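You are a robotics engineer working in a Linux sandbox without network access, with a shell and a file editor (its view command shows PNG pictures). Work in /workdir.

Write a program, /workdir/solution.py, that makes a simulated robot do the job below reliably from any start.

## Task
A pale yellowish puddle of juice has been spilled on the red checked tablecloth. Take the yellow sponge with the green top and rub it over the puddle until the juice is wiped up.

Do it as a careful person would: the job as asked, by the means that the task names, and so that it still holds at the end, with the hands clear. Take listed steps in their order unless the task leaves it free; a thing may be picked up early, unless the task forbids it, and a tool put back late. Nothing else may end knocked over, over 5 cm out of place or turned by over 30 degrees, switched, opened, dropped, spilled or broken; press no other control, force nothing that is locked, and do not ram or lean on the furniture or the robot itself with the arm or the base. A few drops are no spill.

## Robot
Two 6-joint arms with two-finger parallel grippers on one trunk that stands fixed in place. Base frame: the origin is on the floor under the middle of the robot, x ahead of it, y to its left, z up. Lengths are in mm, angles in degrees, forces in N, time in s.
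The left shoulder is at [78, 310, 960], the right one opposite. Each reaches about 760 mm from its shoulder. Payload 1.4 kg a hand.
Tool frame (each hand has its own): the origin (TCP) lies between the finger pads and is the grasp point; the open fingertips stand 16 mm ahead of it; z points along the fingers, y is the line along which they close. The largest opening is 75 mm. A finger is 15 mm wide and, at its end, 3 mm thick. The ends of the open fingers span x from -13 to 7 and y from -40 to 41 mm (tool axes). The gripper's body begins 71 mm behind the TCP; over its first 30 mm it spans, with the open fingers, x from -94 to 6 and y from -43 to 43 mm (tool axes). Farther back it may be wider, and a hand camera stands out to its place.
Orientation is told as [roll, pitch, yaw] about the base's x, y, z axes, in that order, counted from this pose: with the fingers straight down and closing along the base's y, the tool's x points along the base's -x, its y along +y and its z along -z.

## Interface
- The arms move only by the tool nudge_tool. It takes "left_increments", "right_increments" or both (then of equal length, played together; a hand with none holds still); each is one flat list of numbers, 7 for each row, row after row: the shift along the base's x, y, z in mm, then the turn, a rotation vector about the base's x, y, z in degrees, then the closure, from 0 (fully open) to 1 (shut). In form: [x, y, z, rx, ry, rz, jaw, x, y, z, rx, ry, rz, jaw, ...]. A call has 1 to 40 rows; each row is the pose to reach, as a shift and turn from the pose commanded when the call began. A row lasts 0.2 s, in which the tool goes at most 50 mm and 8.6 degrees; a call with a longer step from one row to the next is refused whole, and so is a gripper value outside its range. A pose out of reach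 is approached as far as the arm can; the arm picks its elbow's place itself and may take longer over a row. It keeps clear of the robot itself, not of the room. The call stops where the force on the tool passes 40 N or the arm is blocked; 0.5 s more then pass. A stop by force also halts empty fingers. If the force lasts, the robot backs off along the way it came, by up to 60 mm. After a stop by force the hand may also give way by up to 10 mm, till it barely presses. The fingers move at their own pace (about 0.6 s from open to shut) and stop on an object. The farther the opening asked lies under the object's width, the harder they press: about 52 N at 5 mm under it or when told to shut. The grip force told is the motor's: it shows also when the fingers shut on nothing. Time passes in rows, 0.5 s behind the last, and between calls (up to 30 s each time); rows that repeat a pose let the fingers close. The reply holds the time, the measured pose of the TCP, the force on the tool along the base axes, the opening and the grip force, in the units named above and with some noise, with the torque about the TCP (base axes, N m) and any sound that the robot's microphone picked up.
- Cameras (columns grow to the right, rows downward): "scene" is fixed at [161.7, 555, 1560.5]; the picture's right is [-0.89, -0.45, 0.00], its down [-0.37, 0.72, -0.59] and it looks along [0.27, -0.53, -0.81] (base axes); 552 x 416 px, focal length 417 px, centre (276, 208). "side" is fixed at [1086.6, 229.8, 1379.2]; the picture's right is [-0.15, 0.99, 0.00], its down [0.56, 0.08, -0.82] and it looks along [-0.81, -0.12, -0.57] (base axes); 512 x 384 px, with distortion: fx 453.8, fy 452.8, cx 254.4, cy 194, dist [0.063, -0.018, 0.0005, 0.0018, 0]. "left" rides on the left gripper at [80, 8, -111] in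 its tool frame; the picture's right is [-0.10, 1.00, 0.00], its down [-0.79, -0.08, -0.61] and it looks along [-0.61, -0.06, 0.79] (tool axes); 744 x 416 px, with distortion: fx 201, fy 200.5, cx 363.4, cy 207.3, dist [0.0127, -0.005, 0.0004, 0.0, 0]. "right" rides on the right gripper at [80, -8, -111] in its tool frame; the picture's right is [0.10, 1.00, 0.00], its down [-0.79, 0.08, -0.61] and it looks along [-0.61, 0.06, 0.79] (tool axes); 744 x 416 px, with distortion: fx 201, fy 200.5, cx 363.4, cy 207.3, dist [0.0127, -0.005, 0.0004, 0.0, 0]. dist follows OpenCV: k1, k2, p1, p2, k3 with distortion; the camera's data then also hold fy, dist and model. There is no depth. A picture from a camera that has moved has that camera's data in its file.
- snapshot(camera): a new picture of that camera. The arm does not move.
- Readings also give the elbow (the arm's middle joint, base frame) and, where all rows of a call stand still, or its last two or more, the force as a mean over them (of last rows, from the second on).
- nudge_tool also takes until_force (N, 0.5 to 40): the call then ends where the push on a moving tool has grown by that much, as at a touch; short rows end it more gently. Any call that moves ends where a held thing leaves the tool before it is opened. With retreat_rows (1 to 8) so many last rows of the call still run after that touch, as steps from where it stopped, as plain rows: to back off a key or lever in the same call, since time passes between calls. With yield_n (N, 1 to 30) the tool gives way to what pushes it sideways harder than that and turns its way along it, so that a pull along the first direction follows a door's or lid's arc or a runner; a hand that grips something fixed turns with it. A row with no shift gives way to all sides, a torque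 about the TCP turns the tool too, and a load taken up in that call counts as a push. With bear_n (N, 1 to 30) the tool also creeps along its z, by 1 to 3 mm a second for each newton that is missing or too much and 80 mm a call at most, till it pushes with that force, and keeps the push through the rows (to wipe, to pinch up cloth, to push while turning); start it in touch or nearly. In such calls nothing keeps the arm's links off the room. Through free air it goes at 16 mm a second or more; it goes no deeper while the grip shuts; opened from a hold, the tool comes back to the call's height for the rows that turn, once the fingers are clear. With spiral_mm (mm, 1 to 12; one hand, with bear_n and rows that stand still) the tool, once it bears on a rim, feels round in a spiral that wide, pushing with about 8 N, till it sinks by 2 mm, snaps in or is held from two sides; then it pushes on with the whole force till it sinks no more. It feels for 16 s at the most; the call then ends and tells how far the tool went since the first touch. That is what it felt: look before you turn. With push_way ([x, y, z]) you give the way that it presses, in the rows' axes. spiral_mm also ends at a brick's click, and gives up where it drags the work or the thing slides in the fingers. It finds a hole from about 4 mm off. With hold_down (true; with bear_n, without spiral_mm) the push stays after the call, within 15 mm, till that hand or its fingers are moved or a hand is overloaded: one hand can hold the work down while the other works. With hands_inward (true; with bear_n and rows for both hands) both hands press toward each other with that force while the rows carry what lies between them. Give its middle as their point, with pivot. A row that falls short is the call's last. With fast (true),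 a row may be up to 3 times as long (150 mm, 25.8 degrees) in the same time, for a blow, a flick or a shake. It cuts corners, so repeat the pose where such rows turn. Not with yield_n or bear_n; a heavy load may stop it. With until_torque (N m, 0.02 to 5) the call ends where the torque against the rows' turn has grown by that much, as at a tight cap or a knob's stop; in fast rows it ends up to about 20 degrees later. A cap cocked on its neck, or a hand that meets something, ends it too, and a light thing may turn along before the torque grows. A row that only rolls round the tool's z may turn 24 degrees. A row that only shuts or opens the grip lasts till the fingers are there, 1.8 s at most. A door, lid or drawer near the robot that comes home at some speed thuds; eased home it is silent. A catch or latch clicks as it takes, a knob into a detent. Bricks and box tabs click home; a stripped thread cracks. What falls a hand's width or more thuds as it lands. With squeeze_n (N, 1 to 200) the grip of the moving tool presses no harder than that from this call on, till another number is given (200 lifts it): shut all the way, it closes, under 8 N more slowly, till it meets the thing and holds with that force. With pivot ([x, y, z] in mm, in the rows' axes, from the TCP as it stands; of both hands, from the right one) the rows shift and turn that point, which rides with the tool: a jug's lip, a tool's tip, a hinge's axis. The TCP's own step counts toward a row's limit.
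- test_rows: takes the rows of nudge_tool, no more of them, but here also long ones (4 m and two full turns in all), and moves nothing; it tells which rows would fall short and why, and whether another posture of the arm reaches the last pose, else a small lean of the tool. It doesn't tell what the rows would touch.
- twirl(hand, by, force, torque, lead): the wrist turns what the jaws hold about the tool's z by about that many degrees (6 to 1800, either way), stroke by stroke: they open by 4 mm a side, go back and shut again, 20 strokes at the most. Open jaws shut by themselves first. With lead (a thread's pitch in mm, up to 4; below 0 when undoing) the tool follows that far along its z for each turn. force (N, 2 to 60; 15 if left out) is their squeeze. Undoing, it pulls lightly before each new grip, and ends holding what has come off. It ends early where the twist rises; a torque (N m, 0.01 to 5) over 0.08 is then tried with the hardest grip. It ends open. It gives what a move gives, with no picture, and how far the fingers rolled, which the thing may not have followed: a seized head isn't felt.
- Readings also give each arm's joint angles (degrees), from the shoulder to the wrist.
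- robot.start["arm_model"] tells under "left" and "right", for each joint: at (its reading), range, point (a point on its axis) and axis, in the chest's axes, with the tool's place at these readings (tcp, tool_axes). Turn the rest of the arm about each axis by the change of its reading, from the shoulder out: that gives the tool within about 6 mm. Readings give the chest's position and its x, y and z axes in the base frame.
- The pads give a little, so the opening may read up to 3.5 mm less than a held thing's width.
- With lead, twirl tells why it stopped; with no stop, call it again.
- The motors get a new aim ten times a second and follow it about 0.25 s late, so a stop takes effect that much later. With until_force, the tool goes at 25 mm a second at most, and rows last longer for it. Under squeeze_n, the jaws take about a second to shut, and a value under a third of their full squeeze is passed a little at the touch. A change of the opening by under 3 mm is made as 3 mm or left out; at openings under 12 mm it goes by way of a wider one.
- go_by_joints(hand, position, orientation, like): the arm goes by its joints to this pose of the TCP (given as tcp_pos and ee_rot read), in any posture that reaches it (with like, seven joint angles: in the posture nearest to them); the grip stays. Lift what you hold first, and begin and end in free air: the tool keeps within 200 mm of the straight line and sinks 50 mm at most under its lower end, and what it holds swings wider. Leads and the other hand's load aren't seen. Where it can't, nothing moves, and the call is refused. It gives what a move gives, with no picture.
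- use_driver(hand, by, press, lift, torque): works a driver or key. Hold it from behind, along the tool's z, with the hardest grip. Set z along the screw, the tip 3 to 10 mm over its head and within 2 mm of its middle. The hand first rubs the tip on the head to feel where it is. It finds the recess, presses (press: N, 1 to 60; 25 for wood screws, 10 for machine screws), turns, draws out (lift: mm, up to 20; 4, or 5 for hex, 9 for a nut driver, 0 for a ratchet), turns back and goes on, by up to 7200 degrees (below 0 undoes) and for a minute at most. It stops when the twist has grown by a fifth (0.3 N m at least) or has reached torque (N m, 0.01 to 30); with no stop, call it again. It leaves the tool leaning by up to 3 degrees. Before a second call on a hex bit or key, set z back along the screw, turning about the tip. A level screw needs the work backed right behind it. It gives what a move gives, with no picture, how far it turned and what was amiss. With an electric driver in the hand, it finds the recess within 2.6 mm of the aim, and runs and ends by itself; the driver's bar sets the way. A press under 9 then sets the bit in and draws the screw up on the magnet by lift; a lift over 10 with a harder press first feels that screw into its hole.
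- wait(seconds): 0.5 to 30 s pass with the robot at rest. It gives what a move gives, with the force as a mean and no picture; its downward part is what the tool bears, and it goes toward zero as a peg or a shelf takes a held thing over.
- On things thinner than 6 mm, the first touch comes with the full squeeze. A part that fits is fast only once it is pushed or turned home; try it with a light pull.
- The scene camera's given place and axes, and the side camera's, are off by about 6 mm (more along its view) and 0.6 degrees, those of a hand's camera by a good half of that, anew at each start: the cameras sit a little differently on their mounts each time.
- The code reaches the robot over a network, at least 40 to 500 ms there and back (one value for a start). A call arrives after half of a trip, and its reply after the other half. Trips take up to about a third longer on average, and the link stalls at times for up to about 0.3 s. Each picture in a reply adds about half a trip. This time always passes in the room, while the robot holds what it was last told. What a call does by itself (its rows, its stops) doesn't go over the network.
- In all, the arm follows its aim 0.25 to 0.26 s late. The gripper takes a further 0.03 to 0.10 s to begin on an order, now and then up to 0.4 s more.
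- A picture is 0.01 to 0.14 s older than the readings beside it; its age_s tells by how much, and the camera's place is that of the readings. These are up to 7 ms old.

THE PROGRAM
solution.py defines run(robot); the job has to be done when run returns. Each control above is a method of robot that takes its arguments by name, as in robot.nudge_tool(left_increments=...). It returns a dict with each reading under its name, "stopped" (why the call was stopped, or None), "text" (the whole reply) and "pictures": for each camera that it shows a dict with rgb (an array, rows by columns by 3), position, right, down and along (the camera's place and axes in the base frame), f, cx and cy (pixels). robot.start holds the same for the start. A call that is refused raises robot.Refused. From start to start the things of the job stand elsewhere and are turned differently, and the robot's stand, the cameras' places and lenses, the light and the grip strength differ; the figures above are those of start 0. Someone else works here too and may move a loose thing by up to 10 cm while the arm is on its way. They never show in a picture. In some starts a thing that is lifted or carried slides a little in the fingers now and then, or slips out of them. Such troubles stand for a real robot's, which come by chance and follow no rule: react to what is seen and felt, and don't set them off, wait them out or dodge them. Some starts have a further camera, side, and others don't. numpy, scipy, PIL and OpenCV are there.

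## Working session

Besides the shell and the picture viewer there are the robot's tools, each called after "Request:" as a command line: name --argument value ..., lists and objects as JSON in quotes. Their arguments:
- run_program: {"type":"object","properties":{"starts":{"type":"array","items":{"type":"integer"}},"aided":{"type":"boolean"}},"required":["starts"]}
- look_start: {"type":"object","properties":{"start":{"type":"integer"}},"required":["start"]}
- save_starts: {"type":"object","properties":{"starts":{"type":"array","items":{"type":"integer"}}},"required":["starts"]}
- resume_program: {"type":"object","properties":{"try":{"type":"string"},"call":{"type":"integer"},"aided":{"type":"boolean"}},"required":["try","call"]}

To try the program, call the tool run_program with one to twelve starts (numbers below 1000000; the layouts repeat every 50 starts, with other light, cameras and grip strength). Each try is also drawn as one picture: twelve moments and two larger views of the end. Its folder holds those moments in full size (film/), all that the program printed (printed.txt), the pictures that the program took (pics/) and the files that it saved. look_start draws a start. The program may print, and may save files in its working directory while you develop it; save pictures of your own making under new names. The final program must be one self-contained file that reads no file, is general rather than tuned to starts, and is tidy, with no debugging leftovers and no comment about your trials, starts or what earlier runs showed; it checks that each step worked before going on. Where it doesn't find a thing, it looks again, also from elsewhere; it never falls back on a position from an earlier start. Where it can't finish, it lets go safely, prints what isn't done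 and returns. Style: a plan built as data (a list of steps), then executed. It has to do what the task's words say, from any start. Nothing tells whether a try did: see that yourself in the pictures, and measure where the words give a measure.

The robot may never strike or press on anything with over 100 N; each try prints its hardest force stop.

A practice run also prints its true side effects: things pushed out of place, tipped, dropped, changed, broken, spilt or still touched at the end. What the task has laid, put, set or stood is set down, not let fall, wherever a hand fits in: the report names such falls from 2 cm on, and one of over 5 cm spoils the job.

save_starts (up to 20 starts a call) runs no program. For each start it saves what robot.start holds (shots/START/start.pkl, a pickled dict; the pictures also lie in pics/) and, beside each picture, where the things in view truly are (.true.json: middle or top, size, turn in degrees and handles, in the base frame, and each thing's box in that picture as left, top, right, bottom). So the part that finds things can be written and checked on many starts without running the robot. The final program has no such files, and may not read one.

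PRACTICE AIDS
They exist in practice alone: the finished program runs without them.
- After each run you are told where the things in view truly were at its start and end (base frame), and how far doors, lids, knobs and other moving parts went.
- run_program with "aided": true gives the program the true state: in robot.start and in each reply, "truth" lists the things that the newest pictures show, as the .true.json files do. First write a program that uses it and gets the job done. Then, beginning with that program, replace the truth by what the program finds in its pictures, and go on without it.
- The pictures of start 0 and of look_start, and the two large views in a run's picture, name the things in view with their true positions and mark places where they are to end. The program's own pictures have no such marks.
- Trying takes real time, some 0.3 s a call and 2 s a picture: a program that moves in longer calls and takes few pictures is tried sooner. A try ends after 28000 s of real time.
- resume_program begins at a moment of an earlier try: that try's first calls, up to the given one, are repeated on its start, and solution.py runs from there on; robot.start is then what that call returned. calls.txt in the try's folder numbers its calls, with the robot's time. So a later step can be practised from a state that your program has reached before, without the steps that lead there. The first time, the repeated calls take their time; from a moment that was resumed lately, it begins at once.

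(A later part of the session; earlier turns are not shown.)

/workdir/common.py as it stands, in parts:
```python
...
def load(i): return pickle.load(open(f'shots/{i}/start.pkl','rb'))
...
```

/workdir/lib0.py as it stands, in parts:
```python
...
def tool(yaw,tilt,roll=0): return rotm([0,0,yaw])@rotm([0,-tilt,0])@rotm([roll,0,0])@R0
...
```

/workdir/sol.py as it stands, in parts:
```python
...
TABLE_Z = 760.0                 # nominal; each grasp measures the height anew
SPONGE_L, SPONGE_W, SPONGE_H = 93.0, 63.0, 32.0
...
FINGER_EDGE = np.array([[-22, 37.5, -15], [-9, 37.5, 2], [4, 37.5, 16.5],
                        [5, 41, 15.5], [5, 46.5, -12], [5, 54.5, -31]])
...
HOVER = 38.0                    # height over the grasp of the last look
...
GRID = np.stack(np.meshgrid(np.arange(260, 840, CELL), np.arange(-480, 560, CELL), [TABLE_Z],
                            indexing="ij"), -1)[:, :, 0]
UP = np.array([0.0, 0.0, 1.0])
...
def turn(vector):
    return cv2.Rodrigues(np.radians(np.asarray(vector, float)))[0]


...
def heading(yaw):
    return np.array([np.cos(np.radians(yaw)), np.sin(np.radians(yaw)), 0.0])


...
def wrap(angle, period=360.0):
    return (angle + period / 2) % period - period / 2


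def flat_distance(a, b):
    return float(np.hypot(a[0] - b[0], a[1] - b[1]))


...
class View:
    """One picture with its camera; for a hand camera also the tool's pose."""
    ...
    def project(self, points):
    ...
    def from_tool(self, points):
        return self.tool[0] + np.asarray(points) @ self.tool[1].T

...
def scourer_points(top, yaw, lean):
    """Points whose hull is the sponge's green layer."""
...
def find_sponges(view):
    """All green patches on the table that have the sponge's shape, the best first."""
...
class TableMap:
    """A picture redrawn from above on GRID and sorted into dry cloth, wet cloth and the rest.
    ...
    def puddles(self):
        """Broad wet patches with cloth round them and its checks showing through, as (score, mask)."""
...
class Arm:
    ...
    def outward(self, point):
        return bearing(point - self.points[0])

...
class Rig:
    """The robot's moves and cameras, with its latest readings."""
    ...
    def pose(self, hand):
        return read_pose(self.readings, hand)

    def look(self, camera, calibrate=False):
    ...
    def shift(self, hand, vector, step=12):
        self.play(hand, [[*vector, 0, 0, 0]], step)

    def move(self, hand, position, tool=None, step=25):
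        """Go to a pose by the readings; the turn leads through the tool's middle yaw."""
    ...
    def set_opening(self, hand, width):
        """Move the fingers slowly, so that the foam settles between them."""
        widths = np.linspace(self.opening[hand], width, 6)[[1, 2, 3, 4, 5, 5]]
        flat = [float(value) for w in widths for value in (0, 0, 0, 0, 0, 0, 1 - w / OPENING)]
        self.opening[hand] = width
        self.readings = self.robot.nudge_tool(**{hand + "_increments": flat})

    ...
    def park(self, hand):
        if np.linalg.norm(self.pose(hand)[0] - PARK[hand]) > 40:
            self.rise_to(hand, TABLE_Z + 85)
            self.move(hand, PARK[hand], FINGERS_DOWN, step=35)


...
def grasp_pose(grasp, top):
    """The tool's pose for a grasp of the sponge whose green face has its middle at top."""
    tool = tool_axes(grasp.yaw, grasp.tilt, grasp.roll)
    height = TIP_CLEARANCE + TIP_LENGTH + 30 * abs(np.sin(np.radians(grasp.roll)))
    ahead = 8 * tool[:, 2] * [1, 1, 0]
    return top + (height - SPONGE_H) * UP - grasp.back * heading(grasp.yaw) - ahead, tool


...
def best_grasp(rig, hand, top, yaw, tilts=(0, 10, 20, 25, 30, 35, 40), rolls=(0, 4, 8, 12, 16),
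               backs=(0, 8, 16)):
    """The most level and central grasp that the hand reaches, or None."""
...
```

Request:
run_program --starts '[0,1,7,20,24,28]' --aided true

```text
start 0: the program ran to its end; ended at 19 s after 17 calls; force stops 0; side effects: sponge was laid on the spill, not wiped over it; picture: runs/006_start0/film.png
truly, at the start (base frame, mm): sponge middle [524.0, 10.0, 776.0]; chilli middle [708.0, -185.0, 763.0], turned -89.0 degrees; turmeric root middle [709.0, -284.0, 768.0], turned -90.0 degrees; turmeric root middle [698.0, -331.0, 768.0], turned -90.0 degrees; chilli middle [709.0, -151.0, 764.0], turned -90.0 degrees; chilli middle [709.0, -123.0, 763.0], turned -95.0 degrees; white lid middle [705.0, -435.0, 875.0], turned -90.0 degrees; lemon wedge middle [721.0, 531.0, 770.0], turned -85.0 degrees; candle middle [690.0, 315.0, 782.0], turned -90.0 degrees; chilli middle [708.0, -84.0, 763.0], turned -93.0 degrees; lemon wedge middle [722.0, 577.0, 770.0], turned -98.0 degrees; empty jar middle [705.0, -435.0, 819.0], turned -90.0 degrees; chilli middle [709.0, -53.0, 764.0], turned -90.0 degrees; steel plate middle [740.0, 555.0, 770.0], turned -90.0 degrees; lemon wedge middle [752.0, 531.0, 771.0], turned -88.0 degrees; lemon wedge middle [753.0, 580.0, 771.0], turned -91.0 degrees
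truly, at the end (base frame, mm): sponge middle [524.0, 10.0, 776.0]; turmeric slice middle [697.0, 36.0, 767.0], turned 50.0 degrees; turmeric slice middle [702.0, 70.0, 768.0], turned 120.0 degrees; chilli middle [709.0, -53.0, 764.0], turned -90.0 degrees; blue saucer middle [715.0, 45.0, 769.0], turned -90.0 degrees; turmeric slice middle [719.0, 53.0, 773.0], turned -170.0 degrees; turmeric slice middle [718.0, 50.0, 768.0], turned -90.0 degrees; chilli middle [708.0, -84.0, 763.0], turned -93.0 degrees; turmeric slice middle [726.0, 28.0, 769.0], turned -20.0 degrees; chilli middle [709.0, -123.0, 763.0], turned -95.0 degrees; chilli middle [709.0, -151.0, 764.0], turned -90.0 degrees; ginger slice middle [699.0, 169.0, 768.0], turned -20.0 degrees; ginger slice middle [727.0, 159.0, 767.0], turned 50.0 degrees; chilli middle [708.0, -185.0, 763.0], turned -89.0 degrees; white saucer middle [715.0, 180.0, 769.0], turned -90.0 degrees; ginger slice middle [702.0, 198.0, 768.0], turned -90.0 degrees
Grasp(hand='right', yaw=np.float64(54.36642740598535), tilt=20, roll=np.float64(-0.0), back=0) [524.0, 10.0, 776.0]
hi [507.7 -25.4 889.4] top [518.9   3.6 792.2] 53.3 [-1.1  3.6] 0.38 [-0.6  5.4 -5.4]
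lo0 [ 5.166e+02 -3.000e-01  8.369e+02] top [520.8   4.6 793.4] 53.0 [-1.2  3. ] 0.31 [-0.6  5.4 -5.4]
lo1 [522.4   5.9 828.2] top [520.7   4.5 793.4] 53.0 [-1.1  3.1] 0.32 [-0.6  5.4 -5.4]
lo2 [517.9   2.6 818.3] top [521.5   4.5 792.5] 53.0 [-1.2  2.9] 0.29 [-0.6  5.4 -4.5]
aim [519.8   2.3 783.5] at [518.9   3.2 782.3]
at [518.9   3.2 782.3] top [523.    5.2 791.4] 52.9 [-0.8  2.6] 0.31 [-0.6  5.4 -4.5]
down [519.9   3.6 776.9] [4.6, 2.7, 3.1]
down [519.5   3.9 776.4] [-0.4, -0.6, 6.6]
down [519.7   3.5 776.2] [2.2, 1.7, 8.1]
table by sight 760.5 by touch 759.3

start 1: the program ran to its end; ended at 21 s after 17 calls; force stops 0; side effects: sponge was laid on the spill, not wiped over it; picture: runs/006_start1/film.png
truly, at the start (base frame, mm): sponge middle [409.0, 221.0, 776.0]; ginger slice middle [649.0, 219.0, 768.0], turned -20.0 degrees; ginger slice middle [654.0, 248.0, 773.0], turned -170.0 degrees; ginger slice middle [652.0, 248.0, 768.0], turned -90.0 degrees; turmeric slice middle [652.0, 120.0, 768.0], turned 120.0 degrees; white saucer middle [665.0, 230.0, 769.0], turned -90.0 degrees; turmeric slice middle [647.0, 86.0, 767.0], turned 50.0 degrees; candle middle [640.0, 365.0, 782.0], turned -90.0 degrees; ginger slice middle [677.0, 209.0, 767.0], turned 50.0 degrees; turmeric slice middle [669.0, 103.0, 773.0], turned -170.0 degrees; ginger slice middle [683.0, 240.0, 768.0], turned 120.0 degrees; blue saucer middle [665.0, 95.0, 769.0], turned -90.0 degrees; turmeric slice middle [667.0, 100.0, 768.0], turned -90.0 degrees; turmeric slice middle [676.0, 78.0, 769.0], turned -20.0 degrees; chilli middle [658.0, -34.0, 763.0], turned -93.0 degrees; chilli middle [659.0, -73.0, 763.0], turned -95.0 degrees
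truly, at the end (base frame, mm): sponge middle [407.0, 221.0, 776.0]; ginger slice middle [649.0, 219.0, 768.0], turned -20.0 degrees; ginger slice middle [652.0, 248.0, 768.0], turned -90.0 degrees; ginger slice middle [654.0, 248.0, 773.0], turned -170.0 degrees; white saucer middle [665.0, 230.0, 769.0], turned -90.0 degrees; turmeric slice middle [652.0, 120.0, 768.0], turned 120.0 degrees; candle middle [640.0, 365.0, 782.0], turned -90.0 degrees; ginger slice middle [677.0, 209.0, 767.0], turned 50.0 degrees; turmeric slice middle [647.0, 86.0, 767.0], turned 50.0 degrees; ginger slice middle [683.0, 240.0, 768.0], turned 120.0 degrees; turmeric slice middle [669.0, 103.0, 773.0], turned -170.0 degrees; blue saucer middle [665.0, 95.0, 769.0], turned -90.0 degrees; turmeric slice middle [667.0, 100.0, 768.0], turned -90.0 degrees; turmeric slice middle [676.0, 78.0, 769.0], turned -20.0 degrees; chilli middle [659.0, -3.0, 764.0], turned -90.0 degrees; white lid middle [655.0, -385.0, 875.0], turned -90.0 degrees
Grasp(hand='left', yaw=np.float64(-48.620836572446706), tilt=10, roll=np.float64(0.0), back=0) [409.0, 221.0, 776.0]
hi [419.4 239.2 892.1] top [408.9 218.9 796.5] -47.6 [0.2 0.5] 0.45 [-3.3  3.   2.4]
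lo0 [408.4 221.6 842.7] top [406.8 218.2 795.9] -47.7 [-0.2  0.3] 0.34 [-3.3  3.   2.4]
lo1 [406.  218.4 824.3] top [406.5 218.6 795.4] -47.6 [-0.3 -0. ] 0.29 [-3.3  3.   2.1]
lo2 [405.6 218.9 823.3] top [406.4 218.7 795.3] -47.6 [ 0.  -0.2] 0.3 [-3.3  3.   2.4]
aim [405.4 219.8 786.3] at [405.6 219.3 787.2]
at [405.6 219.3 787.2] top [405.9 220.4 794.3] -47.6 [-0.1 -0.4] 0.37 [-3.3  3.   2.4]
down [404.8 220.4 778.5] [-2.9, 0.2, 2.8]
down [404.9 220.  776.2] [-2.2, 0.7, 5.7]
down [404.6 219.8 775.7] [-2.3, 1.6, 11.4]
table by sight 763.3 by touch 759.1

start 7: the program ran to its end; ended at 24 s after 17 calls; force stops 0; side effects: sponge was laid on the spill, not wiped over it; picture: runs/006_start7/film.png
truly, at the start (base frame, mm): sponge middle [642.0, 13.0, 776.0]
truly, at the end (base frame, mm): sponge middle [640.0, 13.0, 776.0]; turmeric slice middle [747.0, 36.0, 767.0], turned 50.0 degrees; turmeric slice middle [752.0, 70.0, 768.0], turned 120.0 degrees; blue saucer middle [765.0, 45.0, 769.0], turned -90.0 degrees; turmeric slice middle [769.0, 53.0, 773.0], turned -170.0 degrees; turmeric slice middle [768.0, 50.0, 768.0], turned -90.0 degrees; chilli middle [759.0, -53.0, 764.0], turned -90.0 degrees; turmeric slice middle [776.0, 28.0, 769.0], turned -20.0 degrees; chilli middle [758.0, -84.0, 763.0], turned -93.0 degrees; chilli middle [759.0, -123.0, 763.0], turned -95.0 degrees; ginger slice middle [749.0, 169.0, 768.0], turned -20.0 degrees; ginger slice middle [777.0, 159.0, 767.0], turned 50.0 degrees; chilli middle [759.0, -152.0, 764.0], turned -90.0 degrees; white saucer middle [765.0, 180.0, 769.0], turned -90.0 degrees; ginger slice middle [754.0, 197.0, 773.0], turned -170.0 degrees; ginger slice middle [752.0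, 198.0, 768.0], turned -90.0 degrees
Grasp(hand='left', yaw=np.float64(4.409950507021961), tilt=40, roll=np.float64(-8.0), back=0) [642.0, 13.0, 776.0]
hi [591.6  10.9 881.5] top [642.9  19.6 786.4] 5.0 [1.5 2. ] 0.54 [ 1.8  0.3 -2.1]
lo0 [639.1  19.2 838.5] top [639.2  19.4 783.4] 4.8 [1.8 3.2] 0.6 [ 1.8  0.3 -2.1]
lo1 [633.3  23.6 809.2] top [645.9  15.7 789.6] 4.9 [0.8 2.3] 0.93 [ 1.5  0.6 -1.8]
lo2 [641.4  16.7 823.9] top [639.8  17.3 783.8] 4.7 [1.9 3.2] 0.66 [ 1.5  0.6 -1.8]
aim [634.6  17.7 779. ] at [638.3  16.5 786. ]
at [638.3  16.5 786. ] top [620.6  31.1 791. ] -82.8 [2.2 1.2] 0.39 [ 1.2  0.3 -0.3]
down [638.3  15.7 779.2] [-0.2, 0.7, 1.7]
down [638.   15.9 777.9] [1.4, -0.8, 4.4]
down [639.8  14.8 777.7] [-1.5, 0.6, 5.5]
table by sight 751.8 by touch 756.8

start 20: the program ran to its end; ended at 29 s after 17 calls; force stops 0; side effects: sponge was laid on the spill, not wiped over it; picture: runs/006_start20/film.png
truly, at the start (base frame, mm): sponge middle [589.0, 217.0, 776.0]; ginger slice middle [699.0, 269.0, 768.0], turned -20.0 degrees
truly, at the end (base frame, mm): sponge middle [593.0, 217.0, 776.0]; ginger slice middle [699.0, 269.0, 768.0], turned -20.0 degrees; turmeric slice middle [702.0, 170.0, 768.0], turned 120.0 degrees; turmeric slice middle [697.0, 136.0, 767.0], turned 50.0 degrees; ginger slice middle [704.0, 297.0, 773.0], turned -170.0 degrees; ginger slice middle [702.0, 298.0, 768.0], turned -90.0 degrees; white saucer middle [715.0, 280.0, 769.0], turned -90.0 degrees; turmeric slice middle [719.0, 153.0, 773.0], turned -170.0 degrees; turmeric slice middle [718.0, 150.0, 768.0], turned -90.0 degrees; blue saucer middle [715.0, 145.0, 769.0], turned -90.0 degrees; ginger slice middle [727.0, 259.0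, 767.0], turned 50.0 degrees; ginger slice middle [733.0, 290.0, 768.0], turned 120.0 degrees; turmeric slice middle [726.0, 128.0, 769.0], turned -20.0 degrees; chilli middle [709.0, 47.0, 764.0], turned -90.0 degrees; candle middle [690.0, 415.0, 782.0], turned -90.0 degrees; chilli middle [708.0, 16.0, 763.0], turned -93.0 degrees
Grasp(hand='left', yaw=np.float64(47.19669232079616), tilt=20, roll=np.float64(-0.0), back=0) [589.0, 217.0, 776.0]
hi [564.5 200.8 885.5] top [570.2 224.8 779.7] 46.0 [1.8 5.7] 0.41 [  3.3   0.  -12. ]
lo0 [574.  219.4 833.9] top [585.3 220.3 787.3] 46.3 [1.6 4. ] 0.43 [  3.3   0.  -12. ]
lo1 [582.7 217.8 814.1] top [588.1 218.9 788.8] 46.2 [1.5 3.6] 0.46 [  3.3   0.  -12. ]
lo2 [586.3 217.5 816.6] top [588.6 218.5 789.7] 46.2 [1.8 4. ] 0.41 [  3.3   0.  -12. ]
aim [586.7 216.5 780.7] at [586.3 216.9 780.7]
at [586.3 216.9 780.7] top [590.3 216.8 788.2] 46.3 [2.2 4.4] 0.37 [  3.3   0.3 -11.7]
down [585.7 217.2 775.9] [0.1, -1.0, 2.8]
down [585.3 216.8 775.7] [2.2, -0.5, 6.4]
down [585.  216.6 775.6] [4.1, -1.2, 8.7]
table by sight 757.7 by touch 758.5

start 24: the program ran to its end; ended at 24 s after 17 calls; force stops 0; side effects: sponge was laid on the spill, not wiped over it; picture: runs/006_start24/film.png
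truly, at the start (base frame, mm): sponge middle [629.0, 237.0, 776.0]
truly, at the end (base frame, mm): sponge middle [624.0, 239.0, 776.0]; ginger slice middle [749.0, 269.0, 768.0], turned -20.0 degrees; turmeric slice middle [752.0, 170.0, 768.0], turned 120.0 degrees; ginger slice middle [754.0, 298.0, 773.0], turned -170.0 degrees; ginger slice middle [752.0, 298.0, 768.0], turned -90.0 degrees; white saucer middle [765.0, 280.0, 769.0], turned -90.0 degrees; turmeric slice middle [747.0, 136.0, 767.0], turned 50.0 degrees; ginger slice middle [777.0, 259.0, 767.0], turned 50.0 degrees; turmeric slice middle [769.0, 153.0, 773.0], turned -170.0 degrees; turmeric slice middle [767.0, 150.0, 768.0], turned -90.0 degrees; blue saucer middle [765.0, 145.0, 769.0], turned -90.0 degrees; ginger slice middle [783.0, 290.0, 768.0], turned 120.0 degrees; turmeric slice middle [776.0, 128.0, 769.0], turned -20.0 degrees; candle middle [740.0, 415.0, 782.0], turned -90.0 degrees; chilli middle [759.0, 47.0, 764.0], turned -90.0 degrees; chilli middle [758.0, 16.0, 763.0], turned -93.0 degrees
Grasp(hand='left', yaw=np.float64(64.2562539865844), tilt=20, roll=np.float64(-4.0), back=0) [629.0, 237.0, 776.0]
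hi [590.3 217.4 892.9] top [625.6 235.4 789.1] 64.0 [-2.9 -0.8] 0.42 [-0.3  2.4 -1.5]
lo0 [589.8 218.  889.2] top [625.5 236.  789.8] 63.9 [-2.9 -0.7] 0.44 [-0.3  2.4 -1.8]
lo1 [596.8 220.3 869.9] top [625.8 238.3 790.7] 63.8 [-3.1 -0.7] 0.47 [-0.3  2.4 -2.1]
lo2 [598.1 223.4 859.9] top [626.3 237.9 790.6] 63.9 [-3.  -0.7] 0.43 [ 0.   2.4 -1.8]
aim [624.7 235.6 783.7] at [614.9 232.7 807.1]
at [614.9 232.7 807.1] top [625.2 238.2 790.9] 64.1 [-2.5 -0.4] 0.44 [ 0.   2.4 -1.8]
down [616.8 233.4 796.9] [-0.2, 0.3, 0.7]
down [618.9 233.3 784.6] [6.9, -1.5, -1.3]
down [619.1 233.3 779.9] [6.7, -2.5, 0.5]
table by sight 758.6 by touch 760.0

start 28: the program ran to its end; ended at 26 s after 17 calls; force stops 0; side effects: sponge was laid on the spill, not wiped over it; picture: runs/006_start28/film.png
truly, at the start (base frame, mm): sponge middle [515.0, 243.0, 776.0]
truly, at the end (base frame, mm): sponge middle [514.0, 243.0, 776.0]; ginger slice middle [749.0, 269.0, 768.0], turned -20.0 degrees; ginger slice middle [752.0, 298.0, 768.0], turned -90.0 degrees; ginger slice middle [754.0, 297.0, 773.0], turned -170.0 degrees; turmeric slice middle [752.0, 170.0, 768.0], turned 120.0 degrees; white saucer middle [765.0, 280.0, 769.0], turned -90.0 degrees; turmeric slice middle [747.0, 136.0, 767.0], turned 50.0 degrees; ginger slice middle [777.0, 259.0, 767.0], turned 50.0 degrees; turmeric slice middle [769.0, 153.0, 773.0], turned -170.0 degrees; blue saucer middle [765.0, 145.0, 769.0], turned -90.0 degrees; turmeric slice middle [768.0, 150.0, 768.0], turned -90.0 degrees; ginger slice middle [783.0, 290.0, 768.0], turned 120.0 degrees; candle middle [740.0, 415.0, 782.0], turned -90.0 degrees; turmeric slice middle [776.0, 128.0, 769.0], turned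 -20.0 degrees; chilli middle [759.0, 47.0, 764.0], turned -90.0 degrees; chilli middle [758.0, 16.0, 763.0], turned -93.0 degrees
Grasp(hand='left', yaw=np.float64(32.869917180467496), tilt=10, roll=np.float64(-0.0), back=0) [515.0, 243.0, 776.0]
hi [495.6 233.3 888.6] top [510.1 242.1 793.8] 35.3 [-1.6  2.5] 0.41 [-3.6  0.3  4.8]
lo0 [511.6 239.5 844.8] top [512.1 243.  793.9] 35.7 [-1.4  2.3] 0.34 [-3.6  0.3  4.8]
lo1 [511.4 242.5 823.2] top [512.5 242.6 793.9] 35.7 [-1.   2.5] 0.34 [-3.3  0.3  4.5]
lo2 [509.9 242.7 820.4] top [512.8 242.5 793.8] 35.7 [-0.9  2.6] 0.39 [-3.3  0.3  4.5]
aim [511.7 241.7 784.8] at [512.4 241.  785. ]
at [512.4 241.  785. ] top [514.2 241.8 792.4] 35.8 [-0.3  2.3] 0.34 [-3.3  0.3  4.8]
down [511.2 241.4 777. ] [-0.2, 0.8, 1.7]
down [511.2 241.1 775.4] [-1.4, 0.0, 4.9]
down [511.2 241.2 775.2] [-0.6, 0.5, 7.3]
table by sight 761.8 by touch 758.4
```

```bash
cd /workdir; cat > v1.py <<'E'
from sol import *
import pickle,glob
T=[]
for i in (0,1,7,20,24,28):
    V=pickle.load(open(f'runs/006_start{i}/views.pkl','rb'))
    for k in (0,3,4):
        v=View.__new__(View); v.__dict__=V[k]
        im=cv2.resize(v.rgb[:,:,::-1],None,fx=1.6,fy=1.6); im=(255*np.clip(im/255.,0,1)**.7).astype('u1')
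        for s in find_sponges(v)[:1]:
            px=v.project(scourer_points(s.top,s.yaw,s.lean)); h=cv2.convexHull((px*1.6+.3).astype('f4')); cv2.polylines(im,[(h*8).round().astype('i4')],True,(255,0,255),1,cv2.LINE_AA,3)
        for sd in(1,-1):
            px=v.project(v.from_tool(FINGER_EDGE*[1,sd,1])); cv2.polylines(im,[((px*1.6+.3)*8).round().astype('i4')],False,(0,255,0),1,cv2.LINE_AA,3)
        T.append(im[20:480,400:770])
cv2.imwrite('m.png',np.vstack([np.hstack(T[k:k+6]) for k in range(0,len(T),6)]))
E
python3 v1.py
```

```text
(no output)
```

View /workdir/m.png

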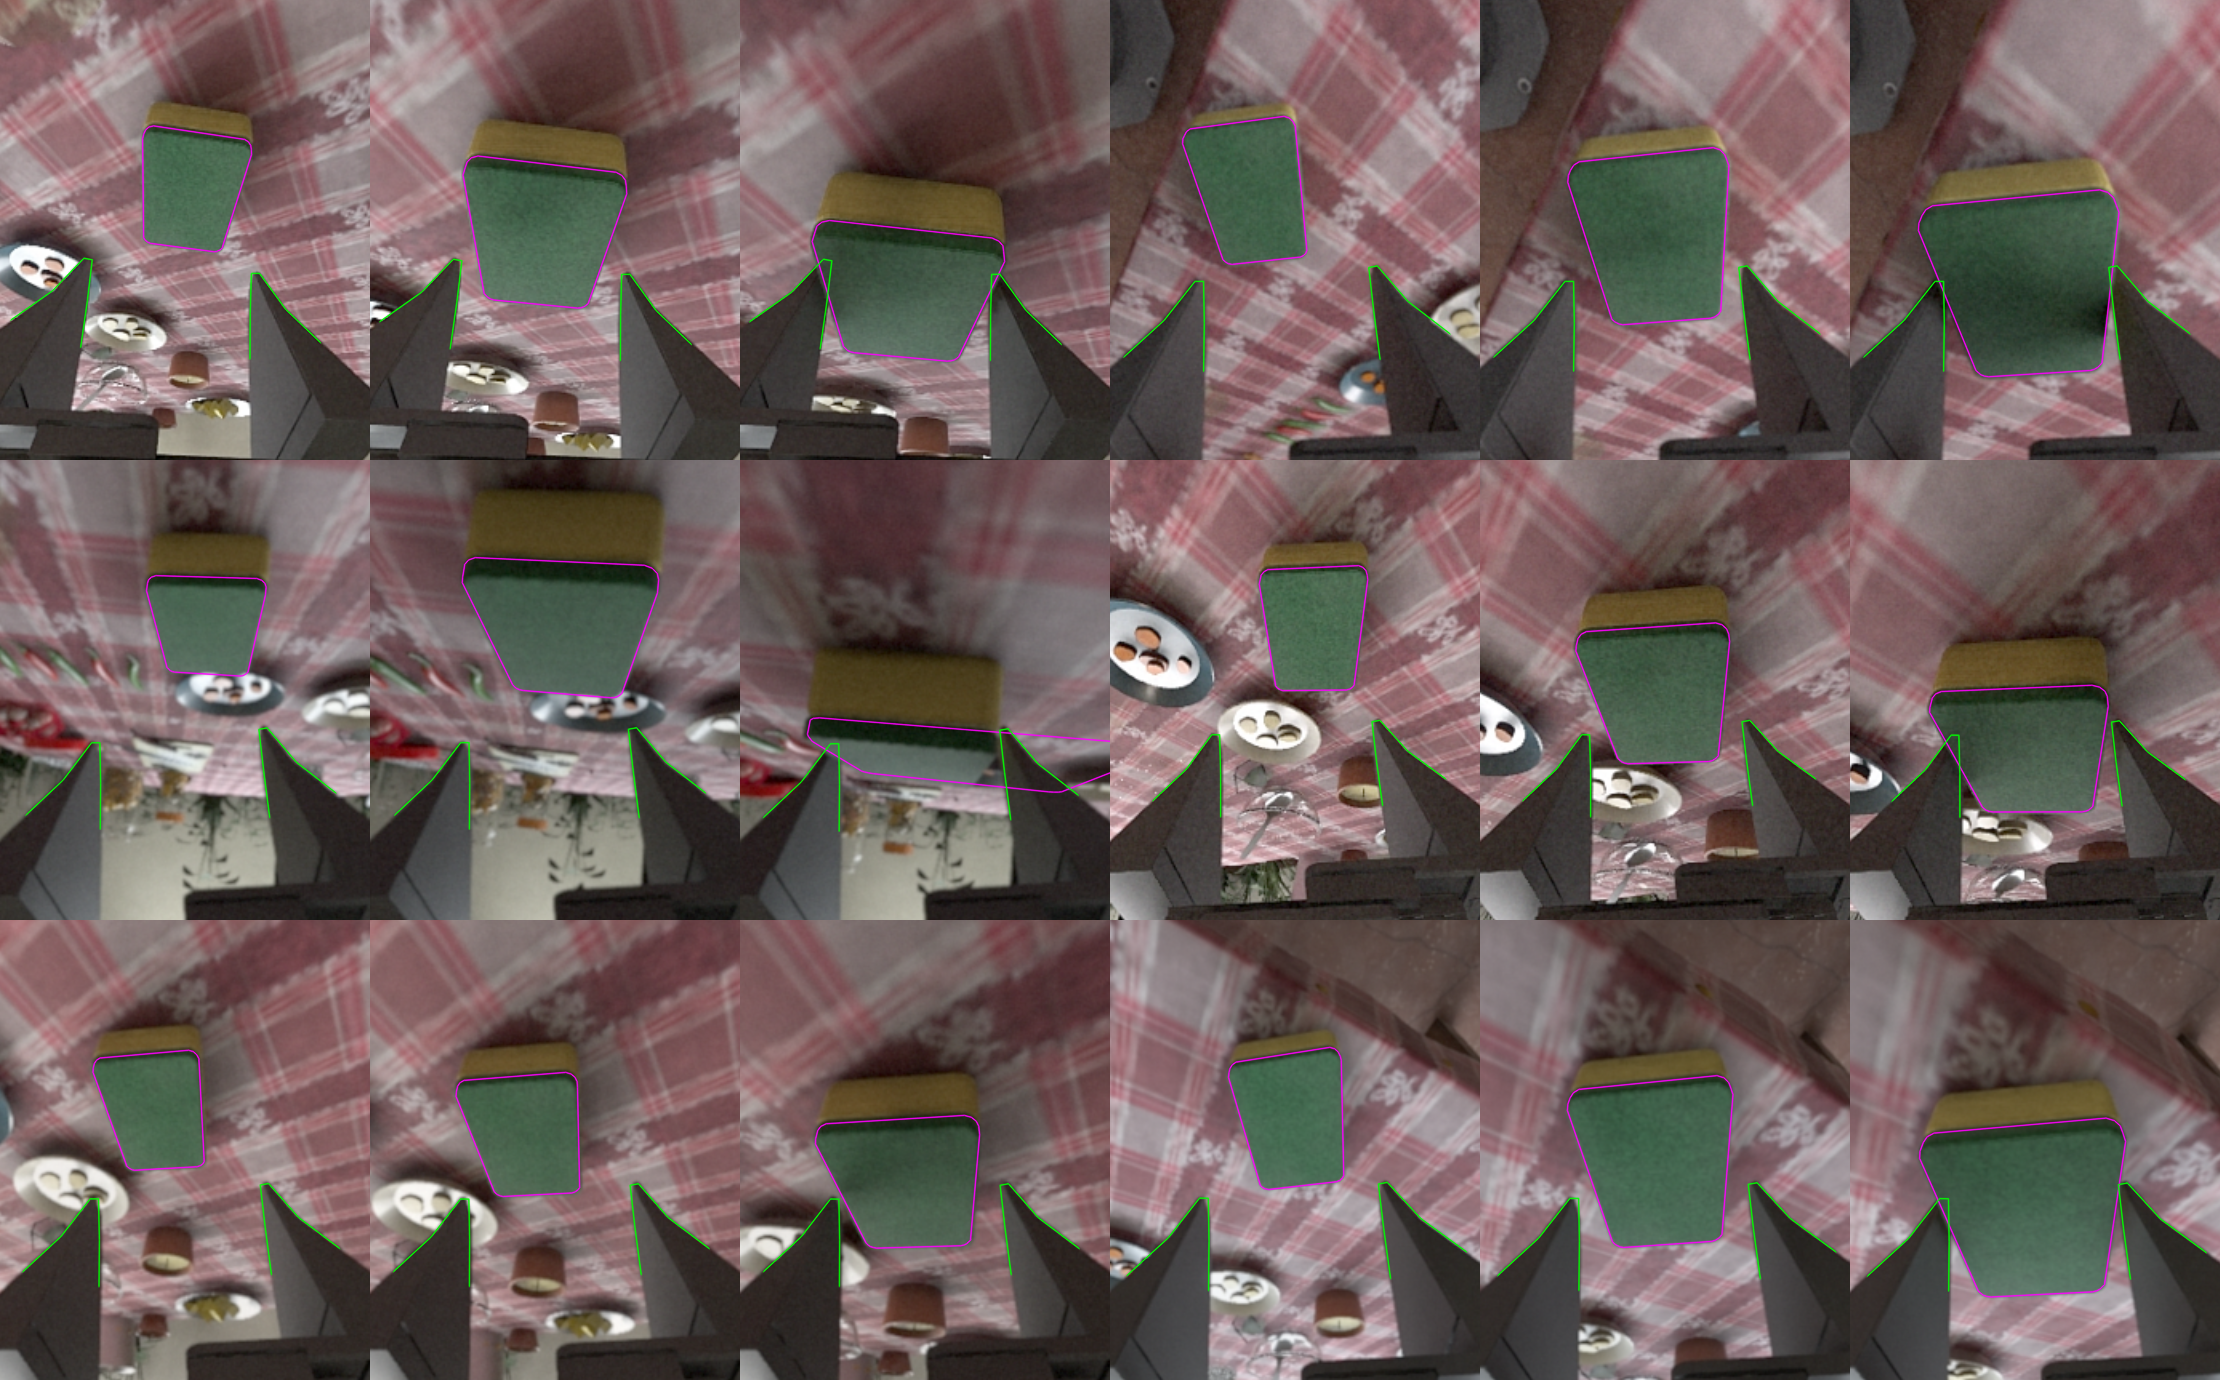

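```bash
cd /workdir; cat > e5.py <<'E'
import pickle
def close_look(rig,h,near,calibrate=False):
    v=rig.look(h,calibrate); tcp=v.tool[0]
    s=min(find_sponges(v),key=lambda s:flat_distance(s.top,near))
    back=turn([*s.lean,0]).T
    top,eye=tcp+back@(s.top-tcp),tcp+back@(v.position-tcp)
    top=eye+(top-eye)*(TABLE_Z+SPONGE_H-eye[2])/(top[2]-eye[2])
    print('look',tcp.round(1),s.top.round(1),top.round(1),round(s.yaw,1),s.lean.round(1),round(s.misfit,2))
    return s._replace(top=top)
def run(robot):
    rig=Rig(robot); h='right'
    tr=[t for t in robot.start['truth'] if t['name']=='sponge'][0]['centre']
    W,PRESS,CL={524:(36,0,7),448:(36,10,7),453:(28,10,7),502:(44,10,7),447:(36,20,7),471:(36,10,11)}[int(tr[0])]
    globals()['TIP_CLEARANCE']=CL
    print('PARAM',W,PRESS,CL)
    rig.park('left')
    v=rig.look('scene'); sp=find_sponges(v)[0]; pud=GRID[max(TableMap(v).puddles(),key=lambda p:p[0])[1]].mean(0); print('puddle',pud)
    top=np.array([*sp.top[:2],792.])
    g=best_grasp(rig,h,top,sp.yaw,tilts=(25,30,35,40)); print(g)
    p,R=grasp_pose(g,top)
    rig.move(h,p+45*UP-60*R[:,2],R)
    s=close_look(rig,h,top,True)
    for k,hh in enumerate((55,HOVER)):
        g=g._replace(yaw=g.yaw+wrap(s.yaw-g.yaw,180))
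        p,R=grasp_pose(g,s.top); rig.move(h,p+hh*UP,R,step=12); s=close_look(rig,h,top)
    p,R=grasp_pose(g,s.top)
    rig.move(h,p+10*UP,step=8); rig.move(h,p,step=8); print('aim',p.round(1),'at',rig.pose(h)[0])
    def st(tag): r=rig.readings; print(tag,r[h+'_tcp_pos'],r[h+'_ee_rot'],'F',r[h+'_wrist_force'],'grip',r[h+'_grip_width'],r[h+'_grip_force'])
    rig.set_opening(h,W); st('closed'); z0=rig.pose(h)[0][2]; rig.look(h)
    rig.shift(h,60*UP); st('lift'); rig.look(h)
    g=g._replace(yaw=rig.arms[h].outward(pud),roll=0); side=heading(g.yaw+90)
    p,R=grasp_pose(g,pud+32*UP+90*side); p[2]=z0
    rig.move(h,p+45*UP,R); rig.move(h,p+12*UP,R,step=8); rig.move(h,p,step=8); st('down')
    rig.shift(h,-PRESS*UP,step=4); st('press'); rig.look(h); rig.look('scene')
    for k in range(3): rig.shift(h,-60*side,step=12); st('stroke')
    rig.look(h)
    rig.shift(h,(60+PRESS)*UP); rig.shift(h,[-80,-80,30]); st('off'); rig.look(h); rig.look('scene'); rig.look('side')
E
cat sol.py e5.py > solution.py
```

```text
(no output)
```

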